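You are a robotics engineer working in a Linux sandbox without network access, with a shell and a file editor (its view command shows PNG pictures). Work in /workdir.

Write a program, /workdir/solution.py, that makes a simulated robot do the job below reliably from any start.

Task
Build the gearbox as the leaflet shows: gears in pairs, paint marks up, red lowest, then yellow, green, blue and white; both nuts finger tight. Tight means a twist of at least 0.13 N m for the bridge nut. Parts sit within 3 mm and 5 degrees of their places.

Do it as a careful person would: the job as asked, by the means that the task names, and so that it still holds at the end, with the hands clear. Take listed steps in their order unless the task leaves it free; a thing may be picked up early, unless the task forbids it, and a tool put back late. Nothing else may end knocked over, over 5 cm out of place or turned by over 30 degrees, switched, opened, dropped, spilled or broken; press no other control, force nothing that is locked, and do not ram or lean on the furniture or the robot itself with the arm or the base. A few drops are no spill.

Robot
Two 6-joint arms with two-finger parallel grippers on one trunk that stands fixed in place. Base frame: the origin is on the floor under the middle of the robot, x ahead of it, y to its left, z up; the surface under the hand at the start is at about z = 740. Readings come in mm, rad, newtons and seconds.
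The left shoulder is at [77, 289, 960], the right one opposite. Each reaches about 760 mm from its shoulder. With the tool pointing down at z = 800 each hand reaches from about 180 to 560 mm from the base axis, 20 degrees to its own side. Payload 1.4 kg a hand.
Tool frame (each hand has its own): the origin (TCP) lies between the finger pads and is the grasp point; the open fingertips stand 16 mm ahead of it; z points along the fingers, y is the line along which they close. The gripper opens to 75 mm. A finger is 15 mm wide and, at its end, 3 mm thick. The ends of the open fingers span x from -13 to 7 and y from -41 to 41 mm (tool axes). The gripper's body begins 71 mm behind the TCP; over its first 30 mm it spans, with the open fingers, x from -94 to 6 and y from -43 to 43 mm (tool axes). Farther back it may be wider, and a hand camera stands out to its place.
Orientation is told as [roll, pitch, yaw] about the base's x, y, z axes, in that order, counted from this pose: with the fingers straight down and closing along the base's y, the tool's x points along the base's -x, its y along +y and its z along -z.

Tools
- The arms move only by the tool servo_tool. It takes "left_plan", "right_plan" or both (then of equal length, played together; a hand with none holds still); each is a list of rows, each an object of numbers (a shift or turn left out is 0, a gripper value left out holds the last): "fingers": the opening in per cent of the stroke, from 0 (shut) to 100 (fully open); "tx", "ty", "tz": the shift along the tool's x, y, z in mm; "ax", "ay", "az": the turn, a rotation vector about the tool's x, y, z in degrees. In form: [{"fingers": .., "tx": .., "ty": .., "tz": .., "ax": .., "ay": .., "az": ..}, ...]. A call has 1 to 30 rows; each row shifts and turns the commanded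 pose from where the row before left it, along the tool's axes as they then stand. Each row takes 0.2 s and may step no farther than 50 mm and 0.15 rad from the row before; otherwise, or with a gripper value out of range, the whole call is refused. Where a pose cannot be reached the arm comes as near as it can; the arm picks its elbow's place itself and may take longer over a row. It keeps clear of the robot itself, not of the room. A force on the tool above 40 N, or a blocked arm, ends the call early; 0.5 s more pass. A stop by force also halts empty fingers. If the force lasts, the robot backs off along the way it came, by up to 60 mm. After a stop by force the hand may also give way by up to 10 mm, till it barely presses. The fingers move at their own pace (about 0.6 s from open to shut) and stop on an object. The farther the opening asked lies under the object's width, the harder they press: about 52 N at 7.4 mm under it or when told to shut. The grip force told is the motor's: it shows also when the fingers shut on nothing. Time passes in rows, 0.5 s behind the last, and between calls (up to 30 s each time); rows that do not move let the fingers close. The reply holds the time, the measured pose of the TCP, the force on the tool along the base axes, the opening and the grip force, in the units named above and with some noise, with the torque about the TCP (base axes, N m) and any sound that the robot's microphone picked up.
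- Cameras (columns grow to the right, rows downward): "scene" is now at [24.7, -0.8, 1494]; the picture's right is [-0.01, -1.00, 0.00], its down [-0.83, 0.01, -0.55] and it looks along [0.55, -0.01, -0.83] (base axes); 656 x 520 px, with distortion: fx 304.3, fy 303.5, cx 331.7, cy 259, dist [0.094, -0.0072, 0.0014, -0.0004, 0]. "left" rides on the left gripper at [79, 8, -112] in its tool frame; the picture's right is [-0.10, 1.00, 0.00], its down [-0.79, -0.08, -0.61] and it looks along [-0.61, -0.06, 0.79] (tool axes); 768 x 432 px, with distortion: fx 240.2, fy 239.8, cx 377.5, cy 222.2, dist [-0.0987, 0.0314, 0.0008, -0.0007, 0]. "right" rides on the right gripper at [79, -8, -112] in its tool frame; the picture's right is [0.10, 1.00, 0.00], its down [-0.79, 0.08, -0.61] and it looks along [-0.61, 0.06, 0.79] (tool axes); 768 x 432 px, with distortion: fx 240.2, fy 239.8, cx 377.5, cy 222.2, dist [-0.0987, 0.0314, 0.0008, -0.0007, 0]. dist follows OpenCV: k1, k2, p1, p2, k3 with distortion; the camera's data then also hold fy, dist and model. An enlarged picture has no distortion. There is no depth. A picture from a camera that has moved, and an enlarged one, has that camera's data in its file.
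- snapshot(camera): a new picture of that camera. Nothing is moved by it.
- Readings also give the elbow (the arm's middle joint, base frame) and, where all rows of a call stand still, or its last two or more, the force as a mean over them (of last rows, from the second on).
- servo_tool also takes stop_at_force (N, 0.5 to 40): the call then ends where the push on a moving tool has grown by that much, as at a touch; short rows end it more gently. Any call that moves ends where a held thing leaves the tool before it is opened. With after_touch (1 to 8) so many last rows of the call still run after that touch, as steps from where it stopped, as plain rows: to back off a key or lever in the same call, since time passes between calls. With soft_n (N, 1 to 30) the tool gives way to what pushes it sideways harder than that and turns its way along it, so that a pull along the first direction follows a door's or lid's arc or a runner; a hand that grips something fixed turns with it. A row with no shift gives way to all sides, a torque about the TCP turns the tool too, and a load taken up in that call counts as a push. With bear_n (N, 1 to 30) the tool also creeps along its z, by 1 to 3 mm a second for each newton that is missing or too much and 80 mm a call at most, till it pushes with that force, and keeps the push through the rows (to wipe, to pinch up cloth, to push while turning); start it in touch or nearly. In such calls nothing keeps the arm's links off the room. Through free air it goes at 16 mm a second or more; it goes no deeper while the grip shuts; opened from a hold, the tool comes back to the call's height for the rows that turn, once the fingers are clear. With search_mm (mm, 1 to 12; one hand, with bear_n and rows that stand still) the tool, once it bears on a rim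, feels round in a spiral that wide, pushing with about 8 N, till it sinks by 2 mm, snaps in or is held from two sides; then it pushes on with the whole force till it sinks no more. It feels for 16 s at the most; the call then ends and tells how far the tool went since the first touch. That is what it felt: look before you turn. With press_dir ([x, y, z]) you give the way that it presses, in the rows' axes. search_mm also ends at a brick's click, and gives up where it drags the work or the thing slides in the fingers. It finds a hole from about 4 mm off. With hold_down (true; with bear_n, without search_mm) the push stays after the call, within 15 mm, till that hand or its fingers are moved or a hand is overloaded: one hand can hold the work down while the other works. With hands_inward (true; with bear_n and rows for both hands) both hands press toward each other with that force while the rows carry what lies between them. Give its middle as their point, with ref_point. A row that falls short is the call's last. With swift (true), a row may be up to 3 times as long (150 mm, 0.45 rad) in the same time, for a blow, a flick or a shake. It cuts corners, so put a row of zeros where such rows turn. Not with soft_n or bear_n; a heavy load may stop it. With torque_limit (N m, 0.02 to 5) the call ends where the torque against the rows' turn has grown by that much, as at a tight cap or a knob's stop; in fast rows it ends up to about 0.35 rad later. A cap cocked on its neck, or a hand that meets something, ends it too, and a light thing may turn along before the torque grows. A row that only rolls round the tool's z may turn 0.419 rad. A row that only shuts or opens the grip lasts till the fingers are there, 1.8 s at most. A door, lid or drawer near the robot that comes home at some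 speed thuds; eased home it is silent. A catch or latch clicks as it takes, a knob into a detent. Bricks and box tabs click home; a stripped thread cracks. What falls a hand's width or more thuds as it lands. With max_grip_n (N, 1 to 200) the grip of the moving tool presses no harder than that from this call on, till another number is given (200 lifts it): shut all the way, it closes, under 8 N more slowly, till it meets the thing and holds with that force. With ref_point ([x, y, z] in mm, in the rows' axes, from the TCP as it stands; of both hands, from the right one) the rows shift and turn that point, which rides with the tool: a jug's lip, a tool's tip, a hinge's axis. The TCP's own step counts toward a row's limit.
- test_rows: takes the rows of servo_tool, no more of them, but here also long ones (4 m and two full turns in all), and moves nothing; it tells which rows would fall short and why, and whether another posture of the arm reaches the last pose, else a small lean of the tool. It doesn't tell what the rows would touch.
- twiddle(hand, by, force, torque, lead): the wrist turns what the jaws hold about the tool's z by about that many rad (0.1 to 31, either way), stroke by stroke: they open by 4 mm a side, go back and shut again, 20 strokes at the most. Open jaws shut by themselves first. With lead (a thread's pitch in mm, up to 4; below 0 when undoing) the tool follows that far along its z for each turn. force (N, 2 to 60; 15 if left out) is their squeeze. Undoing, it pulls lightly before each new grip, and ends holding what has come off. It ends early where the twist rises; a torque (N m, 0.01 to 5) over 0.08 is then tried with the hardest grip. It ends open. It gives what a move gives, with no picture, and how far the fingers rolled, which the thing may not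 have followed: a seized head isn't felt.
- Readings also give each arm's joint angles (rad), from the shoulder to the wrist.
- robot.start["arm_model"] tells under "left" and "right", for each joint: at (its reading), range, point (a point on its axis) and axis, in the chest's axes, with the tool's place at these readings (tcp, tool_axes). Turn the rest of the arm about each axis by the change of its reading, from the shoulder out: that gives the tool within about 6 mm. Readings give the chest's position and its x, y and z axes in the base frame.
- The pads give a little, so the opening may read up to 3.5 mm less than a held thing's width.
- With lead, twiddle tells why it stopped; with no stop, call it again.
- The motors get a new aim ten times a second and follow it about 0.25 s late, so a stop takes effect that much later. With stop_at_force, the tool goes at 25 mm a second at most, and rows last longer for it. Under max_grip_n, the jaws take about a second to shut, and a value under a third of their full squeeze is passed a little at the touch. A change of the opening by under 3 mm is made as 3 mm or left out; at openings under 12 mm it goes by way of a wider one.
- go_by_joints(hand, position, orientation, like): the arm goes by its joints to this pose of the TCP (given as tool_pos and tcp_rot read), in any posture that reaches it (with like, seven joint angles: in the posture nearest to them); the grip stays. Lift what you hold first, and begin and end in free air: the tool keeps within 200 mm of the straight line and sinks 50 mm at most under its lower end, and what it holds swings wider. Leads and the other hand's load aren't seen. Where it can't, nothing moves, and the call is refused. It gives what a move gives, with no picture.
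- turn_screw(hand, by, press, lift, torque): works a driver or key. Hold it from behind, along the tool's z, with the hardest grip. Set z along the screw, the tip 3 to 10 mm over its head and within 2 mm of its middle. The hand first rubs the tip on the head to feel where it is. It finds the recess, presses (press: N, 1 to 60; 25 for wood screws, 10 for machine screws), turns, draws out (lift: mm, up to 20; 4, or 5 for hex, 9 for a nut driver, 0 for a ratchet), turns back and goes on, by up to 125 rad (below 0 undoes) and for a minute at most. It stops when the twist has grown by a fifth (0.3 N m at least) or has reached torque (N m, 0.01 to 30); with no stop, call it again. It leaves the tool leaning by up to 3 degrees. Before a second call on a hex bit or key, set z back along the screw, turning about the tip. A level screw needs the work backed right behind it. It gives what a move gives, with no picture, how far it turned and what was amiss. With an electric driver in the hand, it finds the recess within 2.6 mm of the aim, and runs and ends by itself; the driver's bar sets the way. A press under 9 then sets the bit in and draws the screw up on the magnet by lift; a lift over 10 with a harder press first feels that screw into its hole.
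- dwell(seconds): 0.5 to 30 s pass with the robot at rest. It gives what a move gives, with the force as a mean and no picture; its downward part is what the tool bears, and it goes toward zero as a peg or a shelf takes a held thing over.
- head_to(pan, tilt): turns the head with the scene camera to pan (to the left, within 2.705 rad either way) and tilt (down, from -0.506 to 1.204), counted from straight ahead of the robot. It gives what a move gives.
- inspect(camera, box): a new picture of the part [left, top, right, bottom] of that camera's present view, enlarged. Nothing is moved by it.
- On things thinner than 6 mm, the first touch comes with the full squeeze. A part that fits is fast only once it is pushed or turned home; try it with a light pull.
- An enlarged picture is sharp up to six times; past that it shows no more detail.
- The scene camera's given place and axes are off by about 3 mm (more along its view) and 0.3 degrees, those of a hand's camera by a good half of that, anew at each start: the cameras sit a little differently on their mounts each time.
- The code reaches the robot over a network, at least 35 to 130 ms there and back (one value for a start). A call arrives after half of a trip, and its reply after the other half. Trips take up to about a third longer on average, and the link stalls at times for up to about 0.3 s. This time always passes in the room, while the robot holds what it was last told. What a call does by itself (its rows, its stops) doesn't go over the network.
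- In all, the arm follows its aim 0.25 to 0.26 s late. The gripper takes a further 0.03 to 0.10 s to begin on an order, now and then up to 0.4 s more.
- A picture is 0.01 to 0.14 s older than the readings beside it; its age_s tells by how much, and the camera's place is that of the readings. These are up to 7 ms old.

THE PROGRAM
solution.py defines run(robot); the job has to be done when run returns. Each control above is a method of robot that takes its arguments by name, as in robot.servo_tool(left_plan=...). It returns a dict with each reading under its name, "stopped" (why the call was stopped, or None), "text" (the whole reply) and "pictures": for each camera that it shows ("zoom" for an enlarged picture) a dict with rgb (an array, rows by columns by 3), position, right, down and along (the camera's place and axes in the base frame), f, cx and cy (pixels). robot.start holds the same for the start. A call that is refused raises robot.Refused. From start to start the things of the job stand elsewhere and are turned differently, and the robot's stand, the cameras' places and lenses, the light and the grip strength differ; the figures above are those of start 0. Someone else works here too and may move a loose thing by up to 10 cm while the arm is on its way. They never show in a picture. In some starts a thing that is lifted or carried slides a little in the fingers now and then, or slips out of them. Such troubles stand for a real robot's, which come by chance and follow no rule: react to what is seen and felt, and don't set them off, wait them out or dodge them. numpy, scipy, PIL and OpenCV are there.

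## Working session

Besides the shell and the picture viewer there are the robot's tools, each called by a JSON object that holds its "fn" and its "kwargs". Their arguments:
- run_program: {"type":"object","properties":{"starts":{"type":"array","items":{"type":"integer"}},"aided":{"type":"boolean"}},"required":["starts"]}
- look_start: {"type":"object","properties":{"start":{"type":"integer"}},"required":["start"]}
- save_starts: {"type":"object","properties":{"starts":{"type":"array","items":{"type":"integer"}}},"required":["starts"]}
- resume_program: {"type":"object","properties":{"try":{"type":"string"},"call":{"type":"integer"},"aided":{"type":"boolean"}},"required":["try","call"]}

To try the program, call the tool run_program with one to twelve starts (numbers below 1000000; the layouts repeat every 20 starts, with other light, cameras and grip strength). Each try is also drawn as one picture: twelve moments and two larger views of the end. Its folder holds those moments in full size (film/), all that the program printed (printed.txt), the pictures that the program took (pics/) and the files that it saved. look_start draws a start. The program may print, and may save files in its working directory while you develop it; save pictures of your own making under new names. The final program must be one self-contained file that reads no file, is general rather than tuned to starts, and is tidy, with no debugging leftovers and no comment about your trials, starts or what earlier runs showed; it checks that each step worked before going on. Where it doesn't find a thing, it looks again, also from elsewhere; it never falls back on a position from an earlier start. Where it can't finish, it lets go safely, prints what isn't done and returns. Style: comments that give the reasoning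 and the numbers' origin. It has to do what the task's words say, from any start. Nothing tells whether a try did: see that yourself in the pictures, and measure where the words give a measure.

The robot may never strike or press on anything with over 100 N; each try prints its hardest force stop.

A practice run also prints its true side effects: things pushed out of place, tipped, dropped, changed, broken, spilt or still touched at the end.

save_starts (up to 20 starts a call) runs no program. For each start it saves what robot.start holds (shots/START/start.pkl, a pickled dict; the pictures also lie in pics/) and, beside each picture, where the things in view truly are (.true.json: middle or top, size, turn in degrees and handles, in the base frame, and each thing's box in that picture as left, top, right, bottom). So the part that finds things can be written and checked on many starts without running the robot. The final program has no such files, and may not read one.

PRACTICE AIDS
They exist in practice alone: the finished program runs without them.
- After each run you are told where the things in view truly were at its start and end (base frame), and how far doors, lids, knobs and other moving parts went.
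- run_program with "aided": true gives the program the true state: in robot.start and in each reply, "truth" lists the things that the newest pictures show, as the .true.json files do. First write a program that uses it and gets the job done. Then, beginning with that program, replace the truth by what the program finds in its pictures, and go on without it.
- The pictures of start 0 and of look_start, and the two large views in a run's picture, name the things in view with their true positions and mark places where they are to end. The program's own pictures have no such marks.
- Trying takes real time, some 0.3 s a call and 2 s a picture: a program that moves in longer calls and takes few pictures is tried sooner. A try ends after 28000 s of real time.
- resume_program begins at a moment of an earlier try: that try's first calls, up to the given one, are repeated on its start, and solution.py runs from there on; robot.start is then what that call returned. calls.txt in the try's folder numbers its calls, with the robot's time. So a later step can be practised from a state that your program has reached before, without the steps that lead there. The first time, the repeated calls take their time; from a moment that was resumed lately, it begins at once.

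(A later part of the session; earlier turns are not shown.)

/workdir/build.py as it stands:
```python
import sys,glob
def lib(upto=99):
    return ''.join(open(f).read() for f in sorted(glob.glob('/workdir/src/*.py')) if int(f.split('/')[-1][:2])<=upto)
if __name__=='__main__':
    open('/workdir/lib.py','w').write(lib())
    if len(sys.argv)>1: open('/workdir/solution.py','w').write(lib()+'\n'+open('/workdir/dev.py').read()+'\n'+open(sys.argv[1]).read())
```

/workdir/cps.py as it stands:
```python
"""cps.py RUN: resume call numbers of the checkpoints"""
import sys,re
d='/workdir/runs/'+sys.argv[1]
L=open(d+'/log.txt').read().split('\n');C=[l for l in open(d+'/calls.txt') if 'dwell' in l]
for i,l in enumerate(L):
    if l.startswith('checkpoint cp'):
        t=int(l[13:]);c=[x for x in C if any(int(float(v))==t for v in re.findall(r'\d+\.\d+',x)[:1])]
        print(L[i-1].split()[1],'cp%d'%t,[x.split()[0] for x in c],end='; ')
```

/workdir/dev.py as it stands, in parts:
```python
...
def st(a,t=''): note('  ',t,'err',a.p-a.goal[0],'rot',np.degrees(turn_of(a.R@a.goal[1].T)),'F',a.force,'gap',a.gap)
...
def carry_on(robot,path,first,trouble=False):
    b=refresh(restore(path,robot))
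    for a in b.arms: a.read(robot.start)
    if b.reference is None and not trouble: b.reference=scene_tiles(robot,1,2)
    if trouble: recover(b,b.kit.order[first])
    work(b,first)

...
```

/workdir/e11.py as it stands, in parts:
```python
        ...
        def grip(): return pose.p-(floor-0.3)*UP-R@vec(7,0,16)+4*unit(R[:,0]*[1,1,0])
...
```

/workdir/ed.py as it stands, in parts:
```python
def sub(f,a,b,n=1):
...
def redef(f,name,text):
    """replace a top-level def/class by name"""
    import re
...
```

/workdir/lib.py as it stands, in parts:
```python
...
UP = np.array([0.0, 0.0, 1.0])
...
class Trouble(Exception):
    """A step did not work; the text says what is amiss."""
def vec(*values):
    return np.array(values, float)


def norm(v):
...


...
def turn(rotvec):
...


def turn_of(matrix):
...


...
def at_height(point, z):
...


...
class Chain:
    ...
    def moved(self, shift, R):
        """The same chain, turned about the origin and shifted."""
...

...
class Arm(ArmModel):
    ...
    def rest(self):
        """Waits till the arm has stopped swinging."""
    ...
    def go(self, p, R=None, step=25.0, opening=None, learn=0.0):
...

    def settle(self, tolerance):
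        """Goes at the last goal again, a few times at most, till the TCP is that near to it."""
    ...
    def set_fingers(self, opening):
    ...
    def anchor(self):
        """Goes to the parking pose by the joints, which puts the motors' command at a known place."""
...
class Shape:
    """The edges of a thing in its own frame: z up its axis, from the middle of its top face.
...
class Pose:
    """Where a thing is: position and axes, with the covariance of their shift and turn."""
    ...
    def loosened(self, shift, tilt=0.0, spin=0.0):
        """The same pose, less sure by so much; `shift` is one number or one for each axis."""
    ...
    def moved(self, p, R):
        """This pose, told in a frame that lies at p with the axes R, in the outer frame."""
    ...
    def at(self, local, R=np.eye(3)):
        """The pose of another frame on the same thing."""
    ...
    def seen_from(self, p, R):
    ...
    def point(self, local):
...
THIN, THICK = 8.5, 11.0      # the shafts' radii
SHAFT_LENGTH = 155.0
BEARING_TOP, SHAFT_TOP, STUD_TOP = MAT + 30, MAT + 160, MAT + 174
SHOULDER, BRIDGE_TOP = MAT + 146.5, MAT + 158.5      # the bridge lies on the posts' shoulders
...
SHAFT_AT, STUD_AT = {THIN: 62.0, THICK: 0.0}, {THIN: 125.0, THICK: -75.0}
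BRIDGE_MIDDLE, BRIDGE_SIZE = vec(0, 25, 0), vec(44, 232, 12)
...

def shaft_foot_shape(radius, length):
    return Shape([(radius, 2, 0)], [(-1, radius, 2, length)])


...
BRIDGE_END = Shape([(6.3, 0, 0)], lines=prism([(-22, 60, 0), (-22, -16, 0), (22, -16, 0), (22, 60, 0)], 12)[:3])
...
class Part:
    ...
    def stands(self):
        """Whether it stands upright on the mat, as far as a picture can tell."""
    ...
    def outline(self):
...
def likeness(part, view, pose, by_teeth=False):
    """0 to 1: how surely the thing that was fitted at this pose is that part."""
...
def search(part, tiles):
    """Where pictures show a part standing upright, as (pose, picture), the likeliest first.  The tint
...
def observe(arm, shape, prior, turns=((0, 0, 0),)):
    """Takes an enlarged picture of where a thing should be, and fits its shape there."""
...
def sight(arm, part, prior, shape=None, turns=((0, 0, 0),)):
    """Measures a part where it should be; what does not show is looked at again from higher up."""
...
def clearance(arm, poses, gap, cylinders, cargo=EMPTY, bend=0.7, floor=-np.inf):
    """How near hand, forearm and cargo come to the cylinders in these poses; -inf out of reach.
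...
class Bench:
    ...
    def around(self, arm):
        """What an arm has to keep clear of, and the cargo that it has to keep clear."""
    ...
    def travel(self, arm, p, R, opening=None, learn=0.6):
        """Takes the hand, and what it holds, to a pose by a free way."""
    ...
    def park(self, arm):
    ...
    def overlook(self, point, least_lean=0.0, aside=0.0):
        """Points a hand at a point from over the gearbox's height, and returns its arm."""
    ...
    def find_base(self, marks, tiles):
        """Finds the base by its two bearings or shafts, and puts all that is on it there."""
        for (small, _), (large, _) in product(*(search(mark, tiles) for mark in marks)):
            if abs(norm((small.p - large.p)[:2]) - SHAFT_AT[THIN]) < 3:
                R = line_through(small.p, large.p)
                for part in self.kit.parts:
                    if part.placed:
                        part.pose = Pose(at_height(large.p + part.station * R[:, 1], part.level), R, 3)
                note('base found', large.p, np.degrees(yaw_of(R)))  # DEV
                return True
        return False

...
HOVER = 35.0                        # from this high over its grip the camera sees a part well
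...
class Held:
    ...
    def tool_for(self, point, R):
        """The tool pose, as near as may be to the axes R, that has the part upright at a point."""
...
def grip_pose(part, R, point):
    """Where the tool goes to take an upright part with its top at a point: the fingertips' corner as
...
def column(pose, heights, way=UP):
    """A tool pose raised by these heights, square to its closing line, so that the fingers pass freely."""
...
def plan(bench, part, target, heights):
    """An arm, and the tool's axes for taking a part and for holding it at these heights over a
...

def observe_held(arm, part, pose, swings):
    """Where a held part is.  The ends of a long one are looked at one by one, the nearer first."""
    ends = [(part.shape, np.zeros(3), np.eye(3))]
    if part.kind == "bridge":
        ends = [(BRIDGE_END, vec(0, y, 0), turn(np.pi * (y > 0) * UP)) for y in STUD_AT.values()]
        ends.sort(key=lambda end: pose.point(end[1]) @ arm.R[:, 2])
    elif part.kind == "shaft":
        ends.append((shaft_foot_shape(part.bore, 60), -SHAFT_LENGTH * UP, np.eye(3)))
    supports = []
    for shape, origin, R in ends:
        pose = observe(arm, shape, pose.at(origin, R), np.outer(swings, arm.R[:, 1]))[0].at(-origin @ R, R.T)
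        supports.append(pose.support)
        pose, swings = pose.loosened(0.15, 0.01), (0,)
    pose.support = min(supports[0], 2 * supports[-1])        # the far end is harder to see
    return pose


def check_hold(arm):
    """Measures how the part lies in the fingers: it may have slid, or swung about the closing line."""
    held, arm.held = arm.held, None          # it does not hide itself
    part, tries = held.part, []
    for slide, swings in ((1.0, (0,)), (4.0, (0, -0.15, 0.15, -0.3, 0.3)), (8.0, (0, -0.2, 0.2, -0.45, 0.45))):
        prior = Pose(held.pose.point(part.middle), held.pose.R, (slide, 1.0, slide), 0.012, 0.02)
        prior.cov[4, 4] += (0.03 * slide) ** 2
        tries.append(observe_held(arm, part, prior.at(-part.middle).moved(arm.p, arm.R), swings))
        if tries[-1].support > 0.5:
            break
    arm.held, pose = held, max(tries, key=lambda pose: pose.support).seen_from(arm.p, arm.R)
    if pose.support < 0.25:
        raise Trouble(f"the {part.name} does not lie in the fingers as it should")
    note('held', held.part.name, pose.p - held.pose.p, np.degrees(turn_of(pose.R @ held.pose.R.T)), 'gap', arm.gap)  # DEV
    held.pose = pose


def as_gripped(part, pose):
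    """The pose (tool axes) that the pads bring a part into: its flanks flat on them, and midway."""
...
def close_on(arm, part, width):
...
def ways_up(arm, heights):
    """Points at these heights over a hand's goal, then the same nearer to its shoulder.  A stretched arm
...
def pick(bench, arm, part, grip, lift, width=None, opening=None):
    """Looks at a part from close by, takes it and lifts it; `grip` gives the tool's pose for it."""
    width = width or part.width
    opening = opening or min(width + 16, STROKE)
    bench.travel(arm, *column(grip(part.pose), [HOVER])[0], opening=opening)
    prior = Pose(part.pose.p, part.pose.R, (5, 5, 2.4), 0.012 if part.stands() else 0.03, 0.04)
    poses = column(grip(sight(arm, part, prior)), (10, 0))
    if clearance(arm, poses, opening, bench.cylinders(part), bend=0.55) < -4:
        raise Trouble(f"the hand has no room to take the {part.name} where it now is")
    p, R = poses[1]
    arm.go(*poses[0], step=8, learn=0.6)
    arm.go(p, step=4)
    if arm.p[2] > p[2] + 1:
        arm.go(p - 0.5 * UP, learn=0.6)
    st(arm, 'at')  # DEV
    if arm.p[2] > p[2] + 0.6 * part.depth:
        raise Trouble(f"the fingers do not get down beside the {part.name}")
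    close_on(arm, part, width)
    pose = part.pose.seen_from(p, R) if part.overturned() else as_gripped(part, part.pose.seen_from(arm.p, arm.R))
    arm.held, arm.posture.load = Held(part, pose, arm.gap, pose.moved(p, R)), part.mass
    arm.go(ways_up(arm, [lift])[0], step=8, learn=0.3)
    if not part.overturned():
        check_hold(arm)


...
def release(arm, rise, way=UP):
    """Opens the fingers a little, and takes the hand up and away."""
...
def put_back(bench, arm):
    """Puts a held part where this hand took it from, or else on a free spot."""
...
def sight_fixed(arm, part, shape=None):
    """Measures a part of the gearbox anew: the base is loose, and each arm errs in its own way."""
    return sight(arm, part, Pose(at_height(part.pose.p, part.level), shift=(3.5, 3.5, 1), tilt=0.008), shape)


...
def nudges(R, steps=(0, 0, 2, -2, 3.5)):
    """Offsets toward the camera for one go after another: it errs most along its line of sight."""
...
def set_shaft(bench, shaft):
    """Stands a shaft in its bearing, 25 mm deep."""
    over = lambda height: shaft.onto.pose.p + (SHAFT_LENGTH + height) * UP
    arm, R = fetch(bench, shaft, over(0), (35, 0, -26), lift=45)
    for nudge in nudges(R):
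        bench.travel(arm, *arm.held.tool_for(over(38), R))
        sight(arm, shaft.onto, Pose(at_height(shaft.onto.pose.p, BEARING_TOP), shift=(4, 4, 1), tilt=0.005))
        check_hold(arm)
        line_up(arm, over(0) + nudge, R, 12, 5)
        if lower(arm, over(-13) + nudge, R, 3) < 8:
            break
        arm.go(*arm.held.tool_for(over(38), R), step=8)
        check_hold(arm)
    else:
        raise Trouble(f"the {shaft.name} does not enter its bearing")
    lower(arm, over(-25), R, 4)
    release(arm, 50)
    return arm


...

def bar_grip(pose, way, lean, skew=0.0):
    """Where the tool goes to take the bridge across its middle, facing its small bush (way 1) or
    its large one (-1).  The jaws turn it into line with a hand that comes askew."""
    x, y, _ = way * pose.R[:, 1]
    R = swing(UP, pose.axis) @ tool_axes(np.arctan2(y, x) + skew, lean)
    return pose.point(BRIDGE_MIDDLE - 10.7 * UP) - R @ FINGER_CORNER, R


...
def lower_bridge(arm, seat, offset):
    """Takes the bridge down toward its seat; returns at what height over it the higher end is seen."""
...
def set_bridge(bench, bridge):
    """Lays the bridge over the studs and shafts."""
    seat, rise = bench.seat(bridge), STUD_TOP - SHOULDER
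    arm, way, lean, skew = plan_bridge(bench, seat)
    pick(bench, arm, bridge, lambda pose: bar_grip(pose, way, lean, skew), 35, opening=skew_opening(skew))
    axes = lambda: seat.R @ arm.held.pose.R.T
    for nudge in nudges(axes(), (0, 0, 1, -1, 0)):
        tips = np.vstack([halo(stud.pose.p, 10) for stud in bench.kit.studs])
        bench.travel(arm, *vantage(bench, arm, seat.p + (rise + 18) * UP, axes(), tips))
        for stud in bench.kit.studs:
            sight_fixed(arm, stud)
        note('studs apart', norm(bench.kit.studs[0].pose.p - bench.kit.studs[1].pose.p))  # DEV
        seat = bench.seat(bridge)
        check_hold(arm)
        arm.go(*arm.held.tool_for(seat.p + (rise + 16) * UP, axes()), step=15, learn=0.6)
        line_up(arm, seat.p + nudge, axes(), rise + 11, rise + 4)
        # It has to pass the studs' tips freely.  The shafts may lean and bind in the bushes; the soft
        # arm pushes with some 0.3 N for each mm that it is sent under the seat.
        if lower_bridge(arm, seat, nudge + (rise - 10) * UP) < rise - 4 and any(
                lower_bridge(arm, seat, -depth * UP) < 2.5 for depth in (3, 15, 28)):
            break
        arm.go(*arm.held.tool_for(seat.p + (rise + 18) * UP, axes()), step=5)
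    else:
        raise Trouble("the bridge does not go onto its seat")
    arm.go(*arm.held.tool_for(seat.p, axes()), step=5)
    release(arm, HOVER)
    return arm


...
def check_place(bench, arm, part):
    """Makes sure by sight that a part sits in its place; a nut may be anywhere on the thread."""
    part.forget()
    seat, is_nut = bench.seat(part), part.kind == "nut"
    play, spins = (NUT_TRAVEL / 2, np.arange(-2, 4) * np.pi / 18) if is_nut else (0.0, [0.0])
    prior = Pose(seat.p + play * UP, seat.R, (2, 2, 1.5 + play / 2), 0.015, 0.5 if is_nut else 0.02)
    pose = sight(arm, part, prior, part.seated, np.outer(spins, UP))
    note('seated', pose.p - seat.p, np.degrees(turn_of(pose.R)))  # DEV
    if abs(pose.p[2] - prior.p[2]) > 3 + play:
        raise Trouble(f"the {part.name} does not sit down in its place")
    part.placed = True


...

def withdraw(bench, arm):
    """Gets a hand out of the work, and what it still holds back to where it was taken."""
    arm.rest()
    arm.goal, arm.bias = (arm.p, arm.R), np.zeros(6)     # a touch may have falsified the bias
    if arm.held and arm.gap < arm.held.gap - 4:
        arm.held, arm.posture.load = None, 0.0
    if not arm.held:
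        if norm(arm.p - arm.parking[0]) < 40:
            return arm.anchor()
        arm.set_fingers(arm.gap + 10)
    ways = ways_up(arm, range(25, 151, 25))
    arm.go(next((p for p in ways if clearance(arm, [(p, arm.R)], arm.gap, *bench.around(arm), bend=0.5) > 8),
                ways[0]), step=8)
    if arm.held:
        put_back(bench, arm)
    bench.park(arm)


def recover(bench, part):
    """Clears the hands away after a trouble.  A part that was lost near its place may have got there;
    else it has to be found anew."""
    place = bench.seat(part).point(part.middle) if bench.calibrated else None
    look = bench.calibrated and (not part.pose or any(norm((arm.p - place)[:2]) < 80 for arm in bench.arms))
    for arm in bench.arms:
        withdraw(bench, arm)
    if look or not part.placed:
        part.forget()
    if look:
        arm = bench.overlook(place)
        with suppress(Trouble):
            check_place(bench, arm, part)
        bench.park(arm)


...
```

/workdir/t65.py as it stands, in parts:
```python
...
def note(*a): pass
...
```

View /workdir/m1.png

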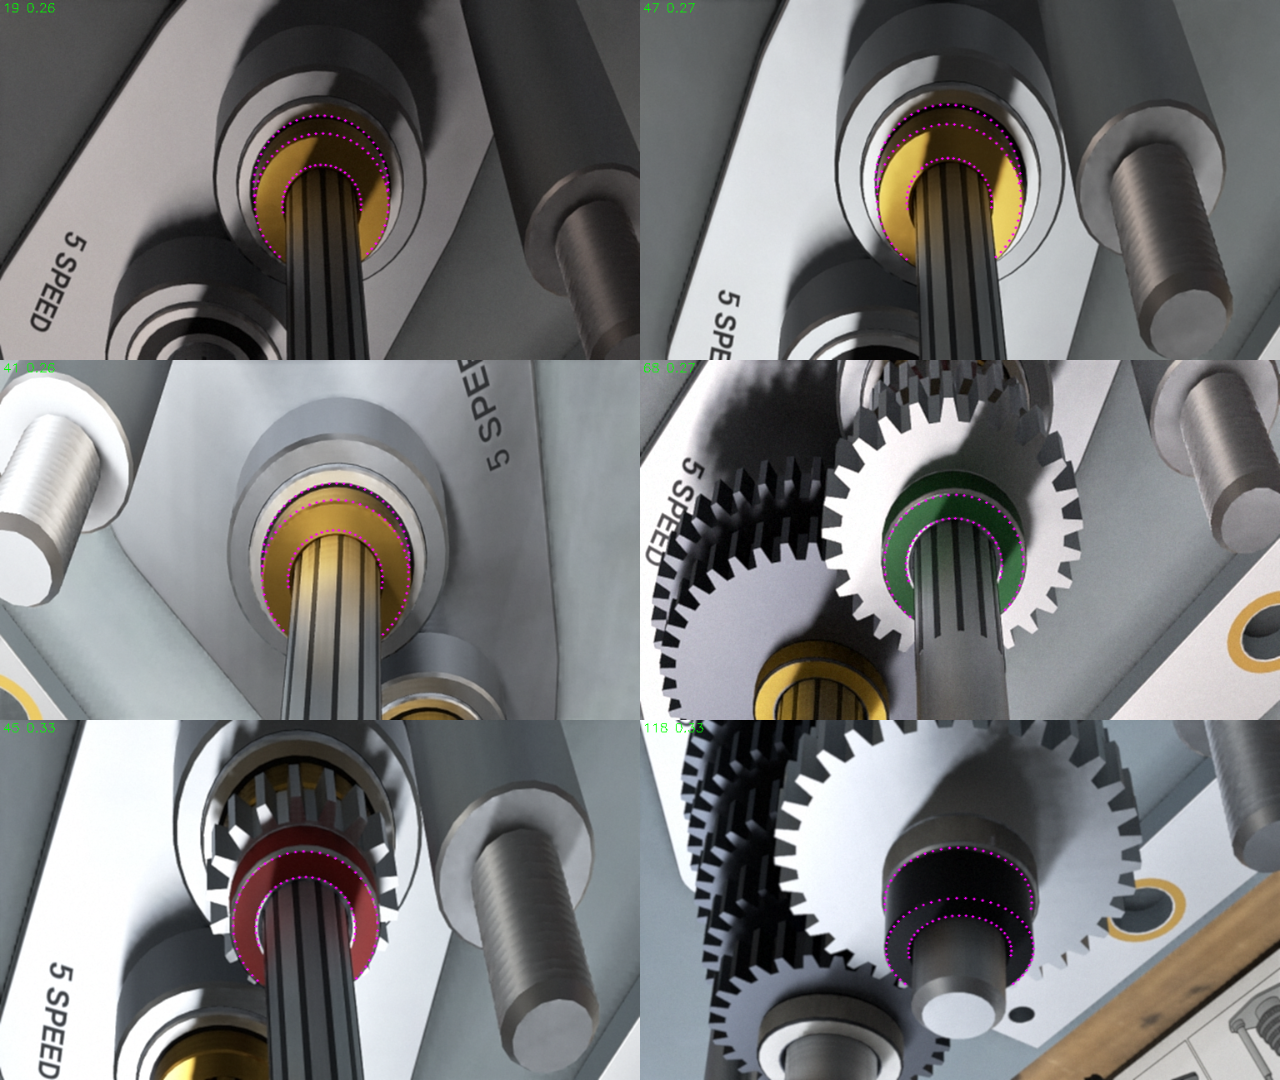

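```bash
cd /workdir && for f in runs/0[3-6]*_start*/log.txt; do h=$(grep "^height" $f | sed 's/height //' | tr -d '\n' | tr -s ' '); [ -n "$h" ] && echo "${f:5:12} $h" | cut -c1-230; done; cat e38.py; cat src/67_righting.py | sed -n 1,175p
```

```text
039_start2/l [18.69 20.01][0.18 0.8 ]
040_start41/ [26.32 25.52][20.9 20.65][-1.69 -1.9 ]
040_start42/ [21.85 22.34][0.42 0.57]
040_start47/ [19.51 19.42][-0.8 -0.14]
040_start48/ [11.08 13.04][-1.57 -1.13]
040_start49/ [26.56 26.56][26.39 26.3 ][19. 19.41][-0.96 -0.36]
040_start51/ [18.54 18.45][-0.53 -0.49]
053_start42/ [21.91 22.08][-0.46 -0.67]
054_start60/ [18.82 19.32][-1.26 -1.32]
054_start72/ [27.44 27.16][19.87 19.75][1.13 1.46]
054_start75/ [27.52 27.03][19.72 19.3 ][-0.43 -0.56]
054_start76/ [19.67 19.29][-0.94 -1.39]
054_start77/ [26.51 27.21][27.8 26.81][18.78 18.91][-0.46 -0.57]
054_start79/ [18.83 19.58][-1.49 -0.26]
057_start101 [18.66 18.38][-0.28 -1.26]
057_start103 [22.5 23.15][-0.93 -0.62]
057_start105 [26.12 25.48][26.69 26.09][17.84 17.1 ][-0.63 -1.49]
057_start106 [16.55 16.58][-1.77 -1.13]
057_start111 [17.24 17.65][0.11 0.07]
063_start104 [18.94 18.91][0.44 0.5 ]
063_start122 [19.97 19.15][3.64 2.91][-1.1 -1.55]
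063_start127 [22.57 22.12][12.1 13.37][11.59 14.37][11.43 12.88][14.79 15.68][11.47 14.28][11.05 14.14][10.89 13.43][18.22 19.62][11.42 13.98][11.06 13.4 ][12.66 10.99]
063_start128 [19.06 18.62][-1.23 -1.61]
063_start130 [19.51 19.64][2.08 1.55]
def run(robot):
    lens=View(robot.snapshot(camera='scene')['pictures']['scene'])
    v=View(robot.inspect(camera='scene',box=box_round(lens,cube((475,-30,915),1)+np.array([[0,y,0] for y in (-110,110)*4])))['pictures']['zoom'])
    cv2.imwrite('v.png',v.rgb[...,::-1])
    t=truth_of(robot)
    for x in t: note({k:x[k] for k in x if k in('name','centre','tilt','middle')})


# ------------------------------------------------------------------------------------------------
# Taking up a part that has fallen.  One that leans is taken by its top as it is.  One that lies on
# its side or its face is taken round the waist, and handed to the other hand with its top first.
# Grips are told here as the tool's pose in the part's own frame.
# ------------------------------------------------------------------------------------------------
PAD = vec(1, 0, 11)                  # the middle of the pads' ends, in the tool's axes
# Where the waists are: a nut's is its flange, and a shaft stays level in the pads well off its middle.
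WAISTS = {"shaft": np.arange(-3, 4) * 19 - SHAFT_LENGTH / 2, "ring": [-6.0], "gear": [-13.0], "nut": [-12.0]}
# Over the gearbox both wrists have the most freedom when the part's top points across the robot,
# level or a little up, and straight across or a little toward it: these two angles.
MEETING, MEETING_ANGLES = vec(450, 0, 1020), ((0.0, 0.0), (0.0, 0.5), (0.45, 0.5))
SPINS = np.arange(24) * np.pi / 12


def fixed(grip):
    """The function that gives the tool's pose for a grip from the part's pose."""
    return lambda pose: (pose.point(grip[0]), pose.R @ grip[1])


def top_grips(part, lean):
    return [grip_pose(part, tool_axes(spin, lean), np.zeros(3)) for spin in SPINS[::4 if part.kind == "nut" else 1]]


def waist_grips(part):
    """The width that the fingers meet, and the grips.  The pads bite into a gear as far as its pitch
    circle; of one that is too wide they take the wall, with the tip of one finger in the bore."""
    outer = part.teeth - 0.8 if part.kind == "gear" else part.blocks[0, 1]
    width, waists, shifts = 2 * outer, WAISTS[part.kind], [0.0]
    if width > STROKE - 3:
        width, waists, shifts = outer - part.bore + 2, [-18.0], np.outer((1, -1), vec(0, (outer + part.bore - 2) / 2, 0))
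    axes = [tool_axes(spin, lean) for spin, lean in product(SPINS, np.pi + 0.15 * np.arange(-13, 14))]
    return width, [(waist * UP - R @ (PAD + shift), R) for R, waist, shift in product(axes, waists, shifts)]


def ranked(arm, pose, grips, width, others):
    """Those grips that an arm has reach and room for, with a merit for room and an easy posture."""
    options, gap = [], min(width + 16, STROKE)
    for grip in grips:
        p, R = fixed(grip)(pose)
        strain = norm(turn_of(R @ tool_axes(arm.bearing_of(p), 0.3).T))
        if R[2, 2] < -0.65 and strain < 1.9 and placed(hand_spheres(round(gap), arm.side), p, R)[:, 2].min() > MAT:
            room = min(clearance(arm, column((p, R), (HOVER, 15, 0)), gap, others), ROOMY)
            options += [(room - 4 * strain, grip)] if room > 0 else []
    return options


def hands_apart(giver, taker, part, given, width, taken):
    """How near the hands come to each other, and to the taker's line of sight, with these two grips."""
    giving, eye = placed(hand_spheres(round(width), giver.side), *given), taken[0] + taken[1] @ taker.mount[0]
    taking = np.vstack([placed(hand_spheres(round(part.width + 12), taker.side), *pose) for pose in column(taken, (0, 20))]
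                       + [spheres_along(eye + HOVER * UP, 15 * UP, 5)])
    return (cdist(giving[:, :3], taking[:, :3]) - giving[:, 3:] - taking[:, 3]).min()


def retreat(pose, axis):
    """A giver's way from its grip: back from the part, and then away from the other hand."""
    p, R = pose
    return [(p - 45 * R[:, 2], R), (p - 45 * R[:, 2] - 50 * axis, R)]


def meetings(bench, giver, taker, part, given, width, lean):
    """The part's poses in the air at which the taker can get it by its top, each with that grip; the
    ones come first that keep the hands apart and the joints from their limits."""
    others, options = bench.cylinders(part), []
    tops = [(hands_apart(giver, taker, part, given, width, top), top) for top in top_grips(part, lean)]
    for (rise, back), spin in product(MEETING_ANGLES, SPINS):
        axis = vec(-np.sin(back), taker.side * np.cos(back), np.tan(rise))
        pose = Pose(MEETING, swing(UP, unit(axis)) @ turn(spin * UP))
        giving = fixed(given)(pose)
        ease = giver.ease(*giving)
        if ease > 0 and clearance(giver, [giving, *retreat(giving, pose.axis)], width, others) > 10:
            for apart, top in tops:
                poses = column(fixed(top)(pose), (0, 2 * HOVER), pose.axis)
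                least = min(ease, *(taker.ease(*end) for end in poses)) if apart > 0 else 0
                if least > 0 and clearance(taker, poses, STROKE, others) > 10:
                    options.append((min(apart, 8) + 15 * min(least, 0.4), pose, top))
    return [option[1:] for option in sorted(options, key=lambda option: -option[0])]


def take_over(giver, taker, part, top):
    """Has the taker, which is lined up before the part, take it from the giver."""
    # Each arm errs in its own way, and the part may have swung between the giver's pads.
    waist, known = (PAD - giver.held.pose.p) @ giver.held.pose.R, giver.held.pose.moved(giver.p, giver.R)
    prior = Pose(known.point(waist), known.R, 4, 0.05, 0.1).at(-waist)
    pose = sight(taker, part, prior, part.shape, np.outer((0, 0.12, -0.12), giver.R[:, 1]))
    note('handed', pose.p - known.p, np.degrees(turn_of(pose.R @ known.R.T)))  # DEV
    for height, step in ((10, 8), (0, 4)):
        taker.go(*column(fixed(top)(pose), [height], pose.axis)[0], step=step, learn=0.6)
    st(taker, 'at')  # DEV
    close_on(taker, part, part.width)
    taker.held, giver.held = Held(part, as_gripped(part, pose.seen_from(taker.p, taker.R)), taker.gap), None
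    # The weight is shifted before the giver opens, or the soft arms would jump.
    for arm, load in ((taker, part.mass), (giver, 0.0)):
        arm.posture.load = load
        arm.go(*arm.goal)


def hand_over(bench, giver, taker, part, given, width, options):
    """Takes a part by its waist, and passes it to the taker at the first meeting that is to be reached."""
    pick(bench, giver, part, fixed(given), 45, width)
    for pose, top in options[:6]:
        with suppress(Trouble):
            far, near = column(fixed(top)(pose), (2 * HOVER, HOVER), pose.axis)
            ways = (route(giver, *fixed(given)(pose), width, *bench.around(giver)),
                    route(taker, *far, STROKE, bench.cylinders(part), EMPTY))
            break
    else:
        raise Trouble(f"the hands find no way to pass the {part.name} over")
    giver.follow(ways[0], learn=0.6)
    taker.follow(ways[1], part.width + 12, learn=0.6)
    try:
        taker.go(*near, step=10, learn=0.6)
        take_over(giver, taker, part, top)
    except Trouble:
        if not taker.held:
            taker.set_fingers(part.width + 12)
            taker.go(*far, step=10)
        raise
    giver.set_fingers(width + 24)
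    for back in retreat(giver.goal, pose.axis):
        giver.go(*back, step=8)
    bench.park(giver)
    check_hold(taker)


def take_leaning(bench, part, holds):
    others = bench.cylinders(part)
    options = [(merit - 5 * lean, arm, grip, R) for arm in bench.arms for lean, R in holds[arm]
               for merit, grip in ranked(arm, part.pose, top_grips(part, lean), part.width, others)]
    if options:
        _, arm, grip, R = max(options, key=lambda option: option[0])
        note('top grip', arm.name, '%.1f' % _, len(options))  # DEV
        pick(bench, arm, part, fixed(grip), 45)
        return arm, R


def take_overturned(bench, part, holds):
    others, (width, grips), options = bench.cylinders(part), waist_grips(part), []
    # Either end of a ring or a shaft may serve as its top.
    poses = [part.pose, part.pose.at(2 * part.centre, turn(vec(np.pi, 0, 0)))][:1 + (part.kind in ("ring", "shaft"))]
    for pose, (giver, taker) in product(poses, (bench.arms, bench.arms[::-1])):
        for merit, (p, R) in ranked(giver, pose, grips, width, others) if holds[taker] else ():
            # A hand that comes from the underside leaves the more room for the other.
            merit += 6 * R[2, 2] - 0.1 * abs((p + R @ PAD - part.centre)[2])
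            options.append((merit, pose, giver, taker, (p, R)))
    for _, pose, giver, taker, grip in sorted(options, key=lambda option: -option[0])[:12]:
        lean, R = min(holds[taker], key=lambda hold: abs(hold[0] - 0.55))
        note('waist grip', giver.name, '%.1f' % _, len(options), lean, grip[0], grip[1][:, 2], '%.0f' % time.process_time())  # DEV
        if found := meetings(bench, giver, taker, part, grip, width, lean):
            part.pose = pose
            hand_over(bench, giver, taker, part, grip, width, found)
            return taker, R


def fetch(bench, part, target, heights, lift):
    """Gets a part into a hand that can hold it upright at these heights over a target.  Returns the arm
    and its axes for that."""
    if part.stands():
        arm, R_pick, R = plan(bench, part, target, heights)
        pick(bench, arm, part, upright_grip(part, R_pick), lift)
        return arm, R
    # Each arm's leans that have room at the target, with its axes there.
    holds = {arm: [(lean, R) for lean in LEANS
                   for room, R in [approach(arm, part, lean, bench.cylinders(part), target, heights)] if room >= 0]
             for arm in bench.arms}
    if taken := (take_overturned if part.overturned() else take_leaning)(bench, part, holds):
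        return taken
    raise Trouble(f"no hand has room and reach for the {part.name} as it lies")
```

```bash
cd /workdir && rm -rf src_v6 && cp -r src src_v6 && cat ed.py && cat > p1.py <<'E'
from ed import *
redef('50','sight','''def sight(arm, part, prior, shape=None, turns=((0, 0, 0),), enough=0.25):
    """Measures a part where it should be; what does not show is looked at again from higher up.
    A part in full view gives a likeness of 0.4 to 0.8, and a half hidden one down to 0.2.  An empty
    place gives up to 0.25 if the tint does not tell against it."""
    for rise, least in ((0, enough), (15, enough - 0.1)):
        if rise:
            arm.go(arm.goal[0] + rise * UP, step=8)
        pose, view = observe(arm, shape or part.outline(), prior, turns)
        note('   like', part.name, '%.2f' % likeness(part, view, pose))  # DEV
        if likeness(part, view, pose) > least:
            part.pose = pose
            return pose
    raise Trouble(f"the {part.name} is not to be seen where it should be")
''')
sub('70','''    return sight(arm, part, Pose(at_height(part.pose.p, part.level), shift=(3.5, 3.5, 1), tilt=0.008), shape)''',
'''    prior = Pose(at_height(part.pose.p, part.level), shift=(3.5, 3.5, 1), tilt=0.008)
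    return sight(arm, part, prior, shape, enough=0.4)''',1)
sub('70','''        sight(arm, shaft.onto, Pose(at_height(shaft.onto.pose.p, BEARING_TOP), shift=(4, 4, 1), tilt=0.005))''','''        sight_fixed(arm, shaft.onto)''',1)
sub('90','''    pose = sight(arm, part, prior, part.seated, np.outer(spins, UP))''','''    pose = sight(arm, part, prior, part.seated, np.outer(spins, UP), 0.25 if part in bench.kit.rings else 0.45)''',1)
sub('45','''def shaft_foot_shape(radius, length):
    return Shape([(radius, 2, 0)], [(-1, radius, 2, length)])''','''def shaft_foot_shape(radius):
    """The plain end alone, for the splines stand a little proud of it."""
    return Shape([(radius, 2, 0)], [(-1, radius, 2, 20)])''',1)
redef('65','observe_held','''def observe_held(arm, part, pose, swings):
    """Where a held part is.  The ends of a long one are looked at one by one, the nearer first; that
    leaves its tilt unsure by `play`."""
    ends, play = [(part.shape, np.zeros(3), np.eye(3))], 0.03
    if part.kind == "bridge":
        ends, play = [(BRIDGE_END, vec(0, y, 0), turn(np.pi * (y > 0) * UP)) for y in STUD_AT.values()], 0.01
        ends.sort(key=lambda end: pose.point(end[1]) @ arm.R[:, 2])
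    elif part.kind == "shaft":
        ends.append((shaft_foot_shape(part.bore), -SHAFT_LENGTH * UP, np.eye(3)))
    supports = []
    for shape, origin, R in ends:
        pose = observe(arm, shape, pose.at(origin, R), np.outer(swings, arm.R[:, 1]))[0].at(-origin @ R, R.T)
        supports.append(pose.support)
        pose, swings = pose.loosened(0.15, play), (0,)
    # The bridge's far end is the harder to see.
    pose.support = min(supports[0], 2 * supports[1]) if part.kind == "bridge" else np.mean(supports)
    return pose
''')
redef('65','check_hold','''def check_hold(arm):
    """Measures how the part lies in the fingers: it may have slid, or swung about the closing line.
    A wider search finds more edges by chance, so it has to fit the better by 0.1."""
    held, arm.held = arm.held, None          # it does not hide itself
    part, tries = held.part, []
    for slide, swings in ((1.0, (0,)), (4.0, (0, -0.15, 0.15, -0.3, 0.3)), (8.0, (0, -0.2, 0.2, -0.45, 0.45))):
        prior = Pose(held.pose.point(part.middle), held.pose.R, (slide, 1.0, slide), 0.012, 0.02)
        prior.cov[4, 4] += (0.03 * slide) ** 2
        pose = observe_held(arm, part, prior.at(-part.middle).moved(arm.p, arm.R), swings)
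        tries.append((pose.support - 0.1 * len(tries), pose.seen_from(arm.p, arm.R)))
        if pose.support > 0.5:
            break
    arm.held, (_, pose) = held, max(tries, key=lambda option: option[0])
    if pose.support < 0.25:
        raise Trouble(f"the {part.name} does not lie in the fingers as it should")
    note('held', held.part.name, pose.p - held.pose.p, np.degrees(turn_of(pose.R @ held.pose.R.T)), 'gap', arm.gap)  # DEV
    held.pose = pose
''')
sub('60','''        """Finds the base by its two bearings or shafts, and puts all that is on it there."""
        for (small, _), (large, _) in product(*(search(mark, tiles) for mark in marks)):
            if abs(norm((small.p - large.p)[:2]) - SHAFT_AT[THIN]) < 3:''','''        """Finds the base by its two bearings or shafts, and puts all that is on it there.  Nobody moves
        it by more than 100 mm, so a pair that is much farther from its last place is something else."""
        for (small, _), (large, _) in product(*(search(mark, tiles) for mark in marks)):
            near = not self.calibrated or norm(large.p - marks[1].pose.p) < 130
            if near and abs(norm((small.p - large.p)[:2]) - SHAFT_AT[THIN]) < 3:''',1)
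redef('90','withdraw','''def holds(arm):
    """Whether a hand still has its part: the fingers shut further once that is gone."""
    arm.rest()
    if arm.held and arm.gap < arm.held.gap - 4:
        arm.held, arm.posture.load = None, 0.0
    return arm.held is not None


def withdraw(bench, arm):
    """Gets a hand out of the work, and what it still holds back to where it was taken."""
    empty = not holds(arm)
    arm.goal, arm.bias = (arm.p, arm.R), np.zeros(6)     # a touch may have falsified the bias
    if empty:
        if norm(arm.p - arm.parking[0]) < 40:
            return arm.anchor()
        arm.set_fingers(arm.gap + 10)
    ways = ways_up(arm, range(25, 151, 25))
    arm.go(next((p for p in ways if clearance(arm, [(p, arm.R)], arm.gap, *bench.around(arm), bend=0.5) > 8),
                ways[0]), step=8)
    if not empty:
        put_back(bench, arm)
    bench.park(arm)
''')
sub('90','''    look = bench.calibrated and (not part.pose or any(norm((arm.p - place)[:2]) < 80 for arm in bench.arms))
''','''    look = (bench.calibrated and not any(map(holds, bench.arms))
            and (not part.pose or any(norm((arm.p - place)[:2]) < 80 for arm in bench.arms)))
''',1)
sub('70','''def bar_grip(''','''def shift_top(bench, sleeve, shift):
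    """Takes a sleeve's shaft by its top, and moves that by so much."""
    shaft = sleeve.onto
    arm, _, R = plan(bench, sleeve, shaft.pose.p, (HOVER, 0))
    bench.travel(arm, *grip_pose(sleeve, R, shaft.pose.p + HOVER * UP), opening=shaft.width + 16)
    p, R = grip_pose(sleeve, R, sight_fixed(arm, shaft).p)
    arm.go(p, step=5, learn=0.6)
    close_on(arm, shaft, shaft.width)
    arm.go(p + shift, step=1)
    arm.settle(0.5)
    st(arm, 'shifted')  # DEV
    release(arm, HOVER)
    bench.park(arm)


def straighten_shafts(bench):
    """Brings the shafts' tops into line with the studs.  The gears' friction keeps a shaft askew once
    it has been pushed, and the bridge's bushes catch it only from 2.7 mm off."""
    for _ in range(4):
        arm = bench.overlook(bench.seat(bench.kit.bridge).point(BRIDGE_MIDDLE))
        small, large = (sight_fixed(arm, stud).p for stud in bench.kit.studs)
        shifts = {}
        for sleeve in bench.kit.rings[-2:]:
            share = (sleeve.station - STUD_AT[THICK]) / (STUD_AT[THIN] - STUD_AT[THICK])
            shifts[sleeve] = at_height(large + share * (small - large) - sight_fixed(arm, sleeve.onto).p, 0)
        bench.park(arm)
        note('askew', arm.name, *shifts.values(), norm(small - large))  # DEV
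        sleeve = max(shifts, key=lambda sleeve: norm(shifts[sleeve]))
        if norm(shifts[sleeve]) < 1.8:
            break
        shift_top(bench, sleeve, shifts[sleeve])


def bar_grip(''',1)
sub('70','''    seat, rise = bench.seat(bridge), STUD_TOP - SHOULDER
''','''    straighten_shafts(bench)
    seat, rise = bench.seat(bridge), STUD_TOP - SHOULDER
''',1)
sub('70','''nudges(axes(), (0, 0, 1, -1, 0))''','''nudges(axes(), (0.6, 1.1, 0, 1.6, -0.6))''',1)
sub('70','''        # It has to pass the studs' tips freely.  The shafts may lean and bind in the bushes; the soft
        # arm pushes with some 0.3 N for each mm that it is sent under the seat.
        if lower_bridge(arm, seat, nudge + (rise - 10) * UP) < rise - 4 and any(
                lower_bridge(arm, seat, -depth * UP) < 2.5 for depth in (3, 15, 28)):
            break
        arm.go(*arm.held.tool_for(seat.p + (rise + 18) * UP, axes()), step=5)
''','''        # It has to pass the tips of the studs and then of the shafts freely.  Lower down it may bind;
        # the soft arm pushes with some 0.3 N for each mm that it is sent under the seat.
        if lower_bridge(arm, seat, nudge + (rise - 10) * UP) < rise - 4:
            height = lower_bridge(arm, seat, -3 * UP)
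            if height > SHAFT_TOP - SHOULDER - 4:
                raise Trouble("the bridge rests on a shaft's top")
            if height < 2.5 or any(lower_bridge(arm, seat, -depth * UP) < 2.5 for depth in (15, 28)):
                break
        arm.go(*arm.held.tool_for(seat.p + (rise + 18) * UP, axes()), step=5)
''',1)
E
python3 p1.py; python3 cps.py 063_start127 | tail -12; grep -n "cp1214" -B12 -A12 runs/063_start127/log.txt | cut -c1-160
```

```text
def sub(f,a,b,n=1):
    f='/workdir/src/'+[x for x in __import__('os').listdir('/workdir/src') if x.startswith(f)][0]
    s=open(f).read();assert s.count(a)>=1,(f,a);open(f,'w').write(s.replace(a,b) if n==0 else s.replace(a,b,n))
def redef(f,name,text):
    """replace a top-level def/class by name"""
    import re
    f='/workdir/src/'+[x for x in __import__('os').listdir('/workdir/src') if x.startswith(f)][0]
    s=open(f).read();m=re.search(r'^(def|class) '+name+r'\b',s,re.M);assert m,name
    e=re.search(r'\n\n\n(?=\S)',s[m.start():]);end=m.start()+e.start()+1 if e else len(s)
    open(f,'w').write(s[:m.start()]+text.strip('\n')+'\n'+s[end:])
def remove(f,name):
    import glob
    redef(f,name,'@@');p=glob.glob('/workdir/src/%s*'%f)[0];s=open(p).read().replace('@@\n\n\n','');open(p,'w').write(s)
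0 cp1 ['1']; 1 cp222 ['135']; 2 cp270 ['170']; 3 cp317 ['200']; 4 cp362 ['229']; 5 cp417 ['261']; 6 cp472 ['291']; 7 cp520 ['322']; 8 cp566 ['353']; 9 cp616 ['382']; 10 cp674 ['415']; 11 cp722 ['444']; 12 cp771 ['475']; 12 cp890 ['569']; 13 cp1057 ['645']; 14 cp1103 ['676']; 15 cp1148 ['705']; 16 cp1193 ['734']; 16 cp1214 ['748']; 16 cp1390 ['861']; 17 cp1440 ['883']; 18 cp1853 ['1035']; 429-seated [ 0.12  0.19 -0.14] [-0.14 -0.22 -0.24]
430-== 16 bridge 189
431-checkpoint cp1193
432-there 0.54 0.50 0.54 0.60 0.61 
433-plan (np.float64(6.6), 12.0, <<run_path>.Arm object at 0x7f868c408550>, 1, 0.8, np.float64(-0.14999999999999997))
434-  obs 124 0.20 [588.52 -47.   768.81] d [-11.16   8.41   4.79] [ 0.21  0.01 -0.58] t 1206
435-   like bridge 0.20
436-  obs 125 0.17 [588.06 -47.11 768.49] d [-11.62   8.3    4.46] [ 0.28  0.   -0.81] t 1209
437-   like bridge 0.17
438-   at err [2.46 2.45 7.11] rot [ 0.74 -0.65  0.05] F [1.4 0.1 3. ] gap 57.5
439-TROUBLE the fingers do not get down beside the bridge [(array([ 269.15,  456.53, 1001.81]), 37.5), (array([589.79, -26.2 , 780.66]), 57.5)] [588.06 -47.11 7
440-== 16 bridge 194
441:checkpoint cp1214
442-still moving [-2.    0.32 -0.9 ]
443-gone bridge
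444-locate 4 bridge [ 530.  634. -162.  204.] (0.0, 0.0) 0.60 [580.12  64.02 756.4 ] tilt 1
445-there 0.53 0.63 0.59 0.62 
446-plan (np.float64(5.249999999999999), 12.0, <<run_path>.Arm object at 0x7f868c96f4d0>, -1, 0.75, np.float64(0.22500000000000003))
447-  obs 126 0.51 [579.95  39.62 763.39] d [ 0.46  0.44 -0.61] [-0.1  -0.1  -1.01] t 1281
448-   like bridge 0.51
449-   at err [0.36 0.42 0.68] rot [ 0.03 -0.09  0.05] F [-5.9  1.3  0.9] gap 59.5
450-  obs 127 0.59 [559.34 160.95 792.49] d [ 1.58 -1.74  0.73] [  -0.35    1.5  -169.17] t 1290
451-  obs 128 0.63 [596.05 -35.93 792.28] d [-0.84 -0.47  3.4 ] [-0.48  0.39 10.56] t 1290
452-held bridge [-1.69 -1.08  1.41] [ 0.87 -0.56  0.68] gap 43.5
453-vantage [-40. -60.  20.]
```

```bash
cd /workdir && grep -h -B1 "^handed" runs/*/log.txt | grep like | sort | uniq | awk '{print $NF}' | sort -n | tr '\n' ' '; echo; grep -h -B1 "^   at err" runs/0[4-6]*/log.txt | grep like | awk '{print $NF, $2,$3,$4}' | sort -n | head -24 | tr '\n' ';'; echo; grep -h -B1 "^nut \[" runs/0[4-6]*/log.txt | grep like | awk '{print $NF}' | sort -n | head -10 | tr '\n' ' '
```

```text
0.28 0.56 0.63 0.65 0.65 0.68 0.80 0.82 0.84 
0.17 bridge 0.17 ;0.32 thick shaft 0.32;0.33 bridge 0.33 ;0.38 thick shaft 0.38;0.40 bridge 0.40 ;0.40 green bright gear;0.41 green bright gear;0.41 nut by the;0.42 green bright gear;0.42 yellow bright gear;0.43 nut by the;0.45 blue bright gear;0.45 bridge 0.45 ;0.46 blue bright gear;0.46 blue bright gear;0.46 red dark gear;0.46 red dark gear;0.47 blue bright gear;0.47 red dark gear;0.47 thin shaft 0.47;0.48 blue bright gear;0.48 blue bright gear;0.48 green bright gear;0.49 red dark gear;
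0.52 0.52 0.55 0.56 0.56 0.56 0.57 0.57 0.58 0.58 
```

```bash
cd /workdir && cat > p2.py <<'E'
from ed import *
sub('50','(15, enough - 0.1)','(15, 0.65 * enough)')
sub('90','else 0.45)','else 0.5)')
sub('65','''    prior = Pose(part.pose.p, part.pose.R, (5, 5, 2.4), 0.012 if part.stands() else 0.03, 0.04)
    poses = column(grip(sight(arm, part, prior)), (10, 0))''','''    tilt, enough = (0.012, 0.4) if part.stands() else (0.03, 0.25)
    prior = Pose(part.pose.p, part.pose.R, (5, 5, 2.4), tilt, 0.04)
    poses = column(grip(sight(arm, part, prior, enough=enough)), (10, 0))''')
E
python3 p2.py; cat > e39.py <<'E'
def run(robot):
    carry_on(robot,'/workdir/runs/063_start127/cp1214.pkl',16,True)
E
python3 build.py e39.py
```

```text
(no output)
```

{"fn": "resume_program", "kwargs": {"try": "063_start127", "call": 748}}

```text
start 127: the program ran to its end; ended at 2333 s after 482 calls; force stops 0; side effects: none; picture: runs/065_start127/film.png
truly, at the start (base frame, mm): thin gear shaft middle [590.0, 225.0, 829.0], turned -90.0 degrees; small thrust collar middle [360.0, 65.0, 756.0], turned -90.0 degrees; red marked bright gear middle [495.0, 240.0, 761.0], turned -90.0 degrees; yellow marked bright gear middle [375.0, 150.0, 761.0], turned -90.0 degrees; green marked bright gear middle [585.0, 150.0, 761.0], turned -90.0 degrees; blue marked bright gear middle [485.0, 160.0, 761.0], turned -90.0 degrees; white marked bright gear middle [390.0, 250.0, 761.0], turned -90.0 degrees; small shaft sleeve middle [355.0, 0.0, 758.0], turned -90.0 degrees; thick gear shaft middle [590.0, -295.0, 829.0], turned -90.0 degrees; large thrust collar middle [360.0, -125.0, 756.0], turned -90.0 degrees; red marked dark gear middle [375.0, -225.0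, 761.0], turned -90.0 degrees; yellow marked dark gear middle [510.0, -355.0, 761.0], turned -90.0 degrees; green marked dark gear middle [490.0, -235.0, 761.0], turned -90.0 degrees; blue marked dark gear middle [395.0, -345.0, 761.0], turned -90.0 degrees; white marked dark gear middle [587.0, -210.0, 761.0], turned -90.0 degrees; large shaft sleeve middle [355.0, -60.0, 758.0], turned -90.0 degrees
truly, at the end (base frame, mm): thin gear shaft middle [476.0, 7.0, 834.0], turned -124.0 degrees; small thrust collar middle [476.0, 7.0, 786.0], turned -59.0 degrees; red marked bright gear middle [476.0, 8.0, 799.0], turned -90.0 degrees; yellow marked bright gear middle [476.0, 7.0, 818.0], turned -73.0 degrees; green marked bright gear middle [476.0, 7.0, 837.0], turned -82.0 degrees; blue marked bright gear middle [475.0, 7.0, 856.0], turned -80.0 degrees; white marked bright gear middle [475.0, 7.0, 875.0], turned -100.0 degrees; small shaft sleeve middle [475.0, 7.0, 891.0], turned -81.0 degrees; thick gear shaft middle [476.0, -54.0, 834.0], turned -60.0 degrees; large thrust collar middle [476.0, -55.0, 786.0], turned -90.0 degrees; red marked dark gear middle [476.0, -54.0, 799.0], turned -101.0 degrees; yellow marked dark gear middle [476.0, -54.0, 818.0], turned -24.0 degrees; green marked dark gear middle [476.0, -54.0, 837.0], turned -39.0 degrees; blue marked dark gear middle [476.0, -55.0, 856.0], turned -22.0 degrees; white marked dark gear middle [475.0, -54.0, 875.0], turned -41.0 degrees; large shaft sleeve middle [475.0, -54.0, 891.0], turned -128.0 degrees
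The gearbox is built, and both nuts are tight.
```

```bash
cd /workdir && ls runs | tail -3 && sed -n 1,75p runs/065_start127/log.txt | cut -c1-160
```

```text
063_start130
064_start127
065_start127
== 16 bridge 2
checkpoint cp1229
gone bridge
still moving [-0.23 -0.53  0.19]
locate 1 bridge [ 530.  634. -164.  202.] (0.0, 0.0) 0.57 [580.05  64.24 756.23] tilt 1
there 0.53 0.61 0.60 0.61 
  obs 1 0.44 [472.44  67.26 925.61] d [-2.64 -2.41 -0.39] [-0.09 -0.22  0.  ] t 1282
   like stud by the thin shaft 0.43
  obs 2 0.68 [ 473.22 -131.36  925.67] d [-1.01 -1.02 -0.33] [-0.01 -0.08  0.  ] t 1282
   like stud by the thick shaft 0.68
  obs 3 0.75 [469.17   5.73 912.33] d [ 0.06 -0.52  0.33] [ 0.   -0.48  0.  ] t 1282
   like thin shaft 0.75
  obs 4 0.76 [473.13 -55.08 911.87] d [-0.31  0.23 -0.13] [-0.05 -0.01 -0.  ] t 1282
   like thick shaft 0.76
askew right [ 3.52 -1.04  0.  ] [-0.2 -1.8  0. ] 198.61554314252365
plan left 3.1 lean 0.45 yaws [-1.11 -0.11]
  obs 5 0.66 [469.1    5.62 912.37] d [-0.07 -0.11  0.37] [ 0.13 -0.29 -0.  ] t 1298
   like thin shaft 0.66
settle [-2.51  1.23 -2.88]
settle [-2.33  1.25 -2.76]
settle [-2.    0.93 -2.81]
settle [-1.98  1.25 -2.47]
   shifted err [-1.77  1.15 -2.37] rot [0.38 0.54 0.11] F [-4.   2.1 -1.2] gap 16.0
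  obs 6 0.55 [473.27  68.04 926.01] d [0.83 0.79 0.01] [-0.05 -0.02 -0.  ] t 1323
   like stud by the thin shaft 0.54
  obs 7 0.64 [ 473.29 -131.27  925.7 ] d [ 0.08  0.08 -0.3 ] [ 0.03 -0.08  0.  ] t 1323
   like stud by the thick shaft 0.64
  obs 8 0.77 [469.88   5.07 912.45] d [ 0.78 -0.55  0.45] [ 0.06 -0.43  0.  ] t 1323
   like thin shaft 0.76
  obs 9 0.76 [473.27 -55.04 911.77] d [ 0.14  0.05 -0.23] [-0.07  0.01 -0.  ] t 1323
   like thick shaft 0.76
askew right [3.4  0.19 0.  ] [ 0.01 -1.49  0.  ] 199.31734095590176
plan left 3.1 lean 0.45 yaws [-1.11 -0.36]
  obs 10 0.63 [469.5    5.57 912.53] d [-0.38  0.5   0.53] [ 0.16 -0.41  0.  ] t 1337
   like thin shaft 0.63
settle [-2.46  0.27 -1.77]
settle [-2.37  0.28 -1.77]
settle [-1.89 -0.2  -1.65]
settle [-1.92  0.05 -1.41]
   shifted err [-1.87  0.48 -1.3 ] rot [ 0.21  0.39 -0.15] F [ 4.1 -4.4  1.5] gap 16.0
  obs 11 0.54 [473.21  67.99 925.98] d [-0.06 -0.06 -0.02] [-0.06 -0.01 -0.  ] t 1366
   like stud by the thin shaft 0.54
  obs 12 0.65 [ 473.34 -131.18  925.67] d [ 0.04  0.09 -0.33] [ 0.01 -0.08  0.  ] t 1366
   like stud by the thick shaft 0.65
  obs 13 0.75 [470.54   5.2  912.34] d [ 1.04 -0.37  0.34] [ 0.07 -0.37 -0.  ] t 1366
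   like thin shaft 0.75
  obs 14 0.74 [473.16 -54.93 911.9 ] d [-0.12  0.11 -0.1 ] [-0.04 -0.01 -0.  ] t 1366
   like thick shaft 0.74
askew right [2.71 0.05 0.  ] [ 0.13 -1.57  0.  ] 199.17150842754458
plan left 3.1 lean 0.45 yaws [-1.11 -0.11]
  obs 15 0.67 [470.64   5.02 912.49] d [ 0.1  -0.18  0.49] [ 0.19 -0.37 -0.  ] t 1380
   like thin shaft 0.67
settle [-2.39  0.35 -1.47]
settle [-2.39  0.44 -1.47]
settle [-2.02  0.32 -1.47]
settle [-1.61  0.12 -1.5 ]
   shifted err [-1.13  0.32 -1.05] rot [0.27 0.41 0.11] F [-1.4  0.8 -1.2] gap 16.0
  obs 16 0.39 [472.23  67.21 925.85] d [-0.98 -0.77 -0.15] [-0.08 -0.26  0.  ] t 1409
   like stud by the thin shaft 0.39
  obs 17 0.65 [473.24  67.99 925.69] d [ 0.03  0.01 -0.31] [-0.07 -0.13 -0.  ] t 1411
   like stud by the thin shaft 0.64
  obs 18 0.65 [ 473.08 -131.59  925.7 ] d [-0.25 -0.41 -0.3 ] [-0.06 -0.07 -0.  ] t 1411
   like stud by the thick shaft 0.65
  obs 19 0.82 [470.98   4.5  912.15] d [ 0.35 -0.52  0.15] [ 0.07 -0.24 -0.  ] t 1411
   like thin shaft 0.82
  obs 20 0.75 [473.1  -55.43 911.79] d [-0.06 -0.51 -0.21] [-0.09  0.05  0.  ] t 1411
   like thick shaft 0.75
askew right [2.21 0.62 0.  ] [ 0.05 -1.31  0.  ] 199.58526903327964
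plan left 3.1 lean 0.45 yaws [-1.11 -0.36]
  obs 21 0.66 [471.32   5.07 912.35] d [0.33 0.57 0.35] [ 0.17 -0.34  0.  ] t 1426
   like thin shaft 0.66
settle [-2.54  0.32 -1.2 ]
settle [-2.52  0.36 -1.29]
settle [-2.33  0.6  -1.12]
settle [-1.95  0.32 -1.16]
```

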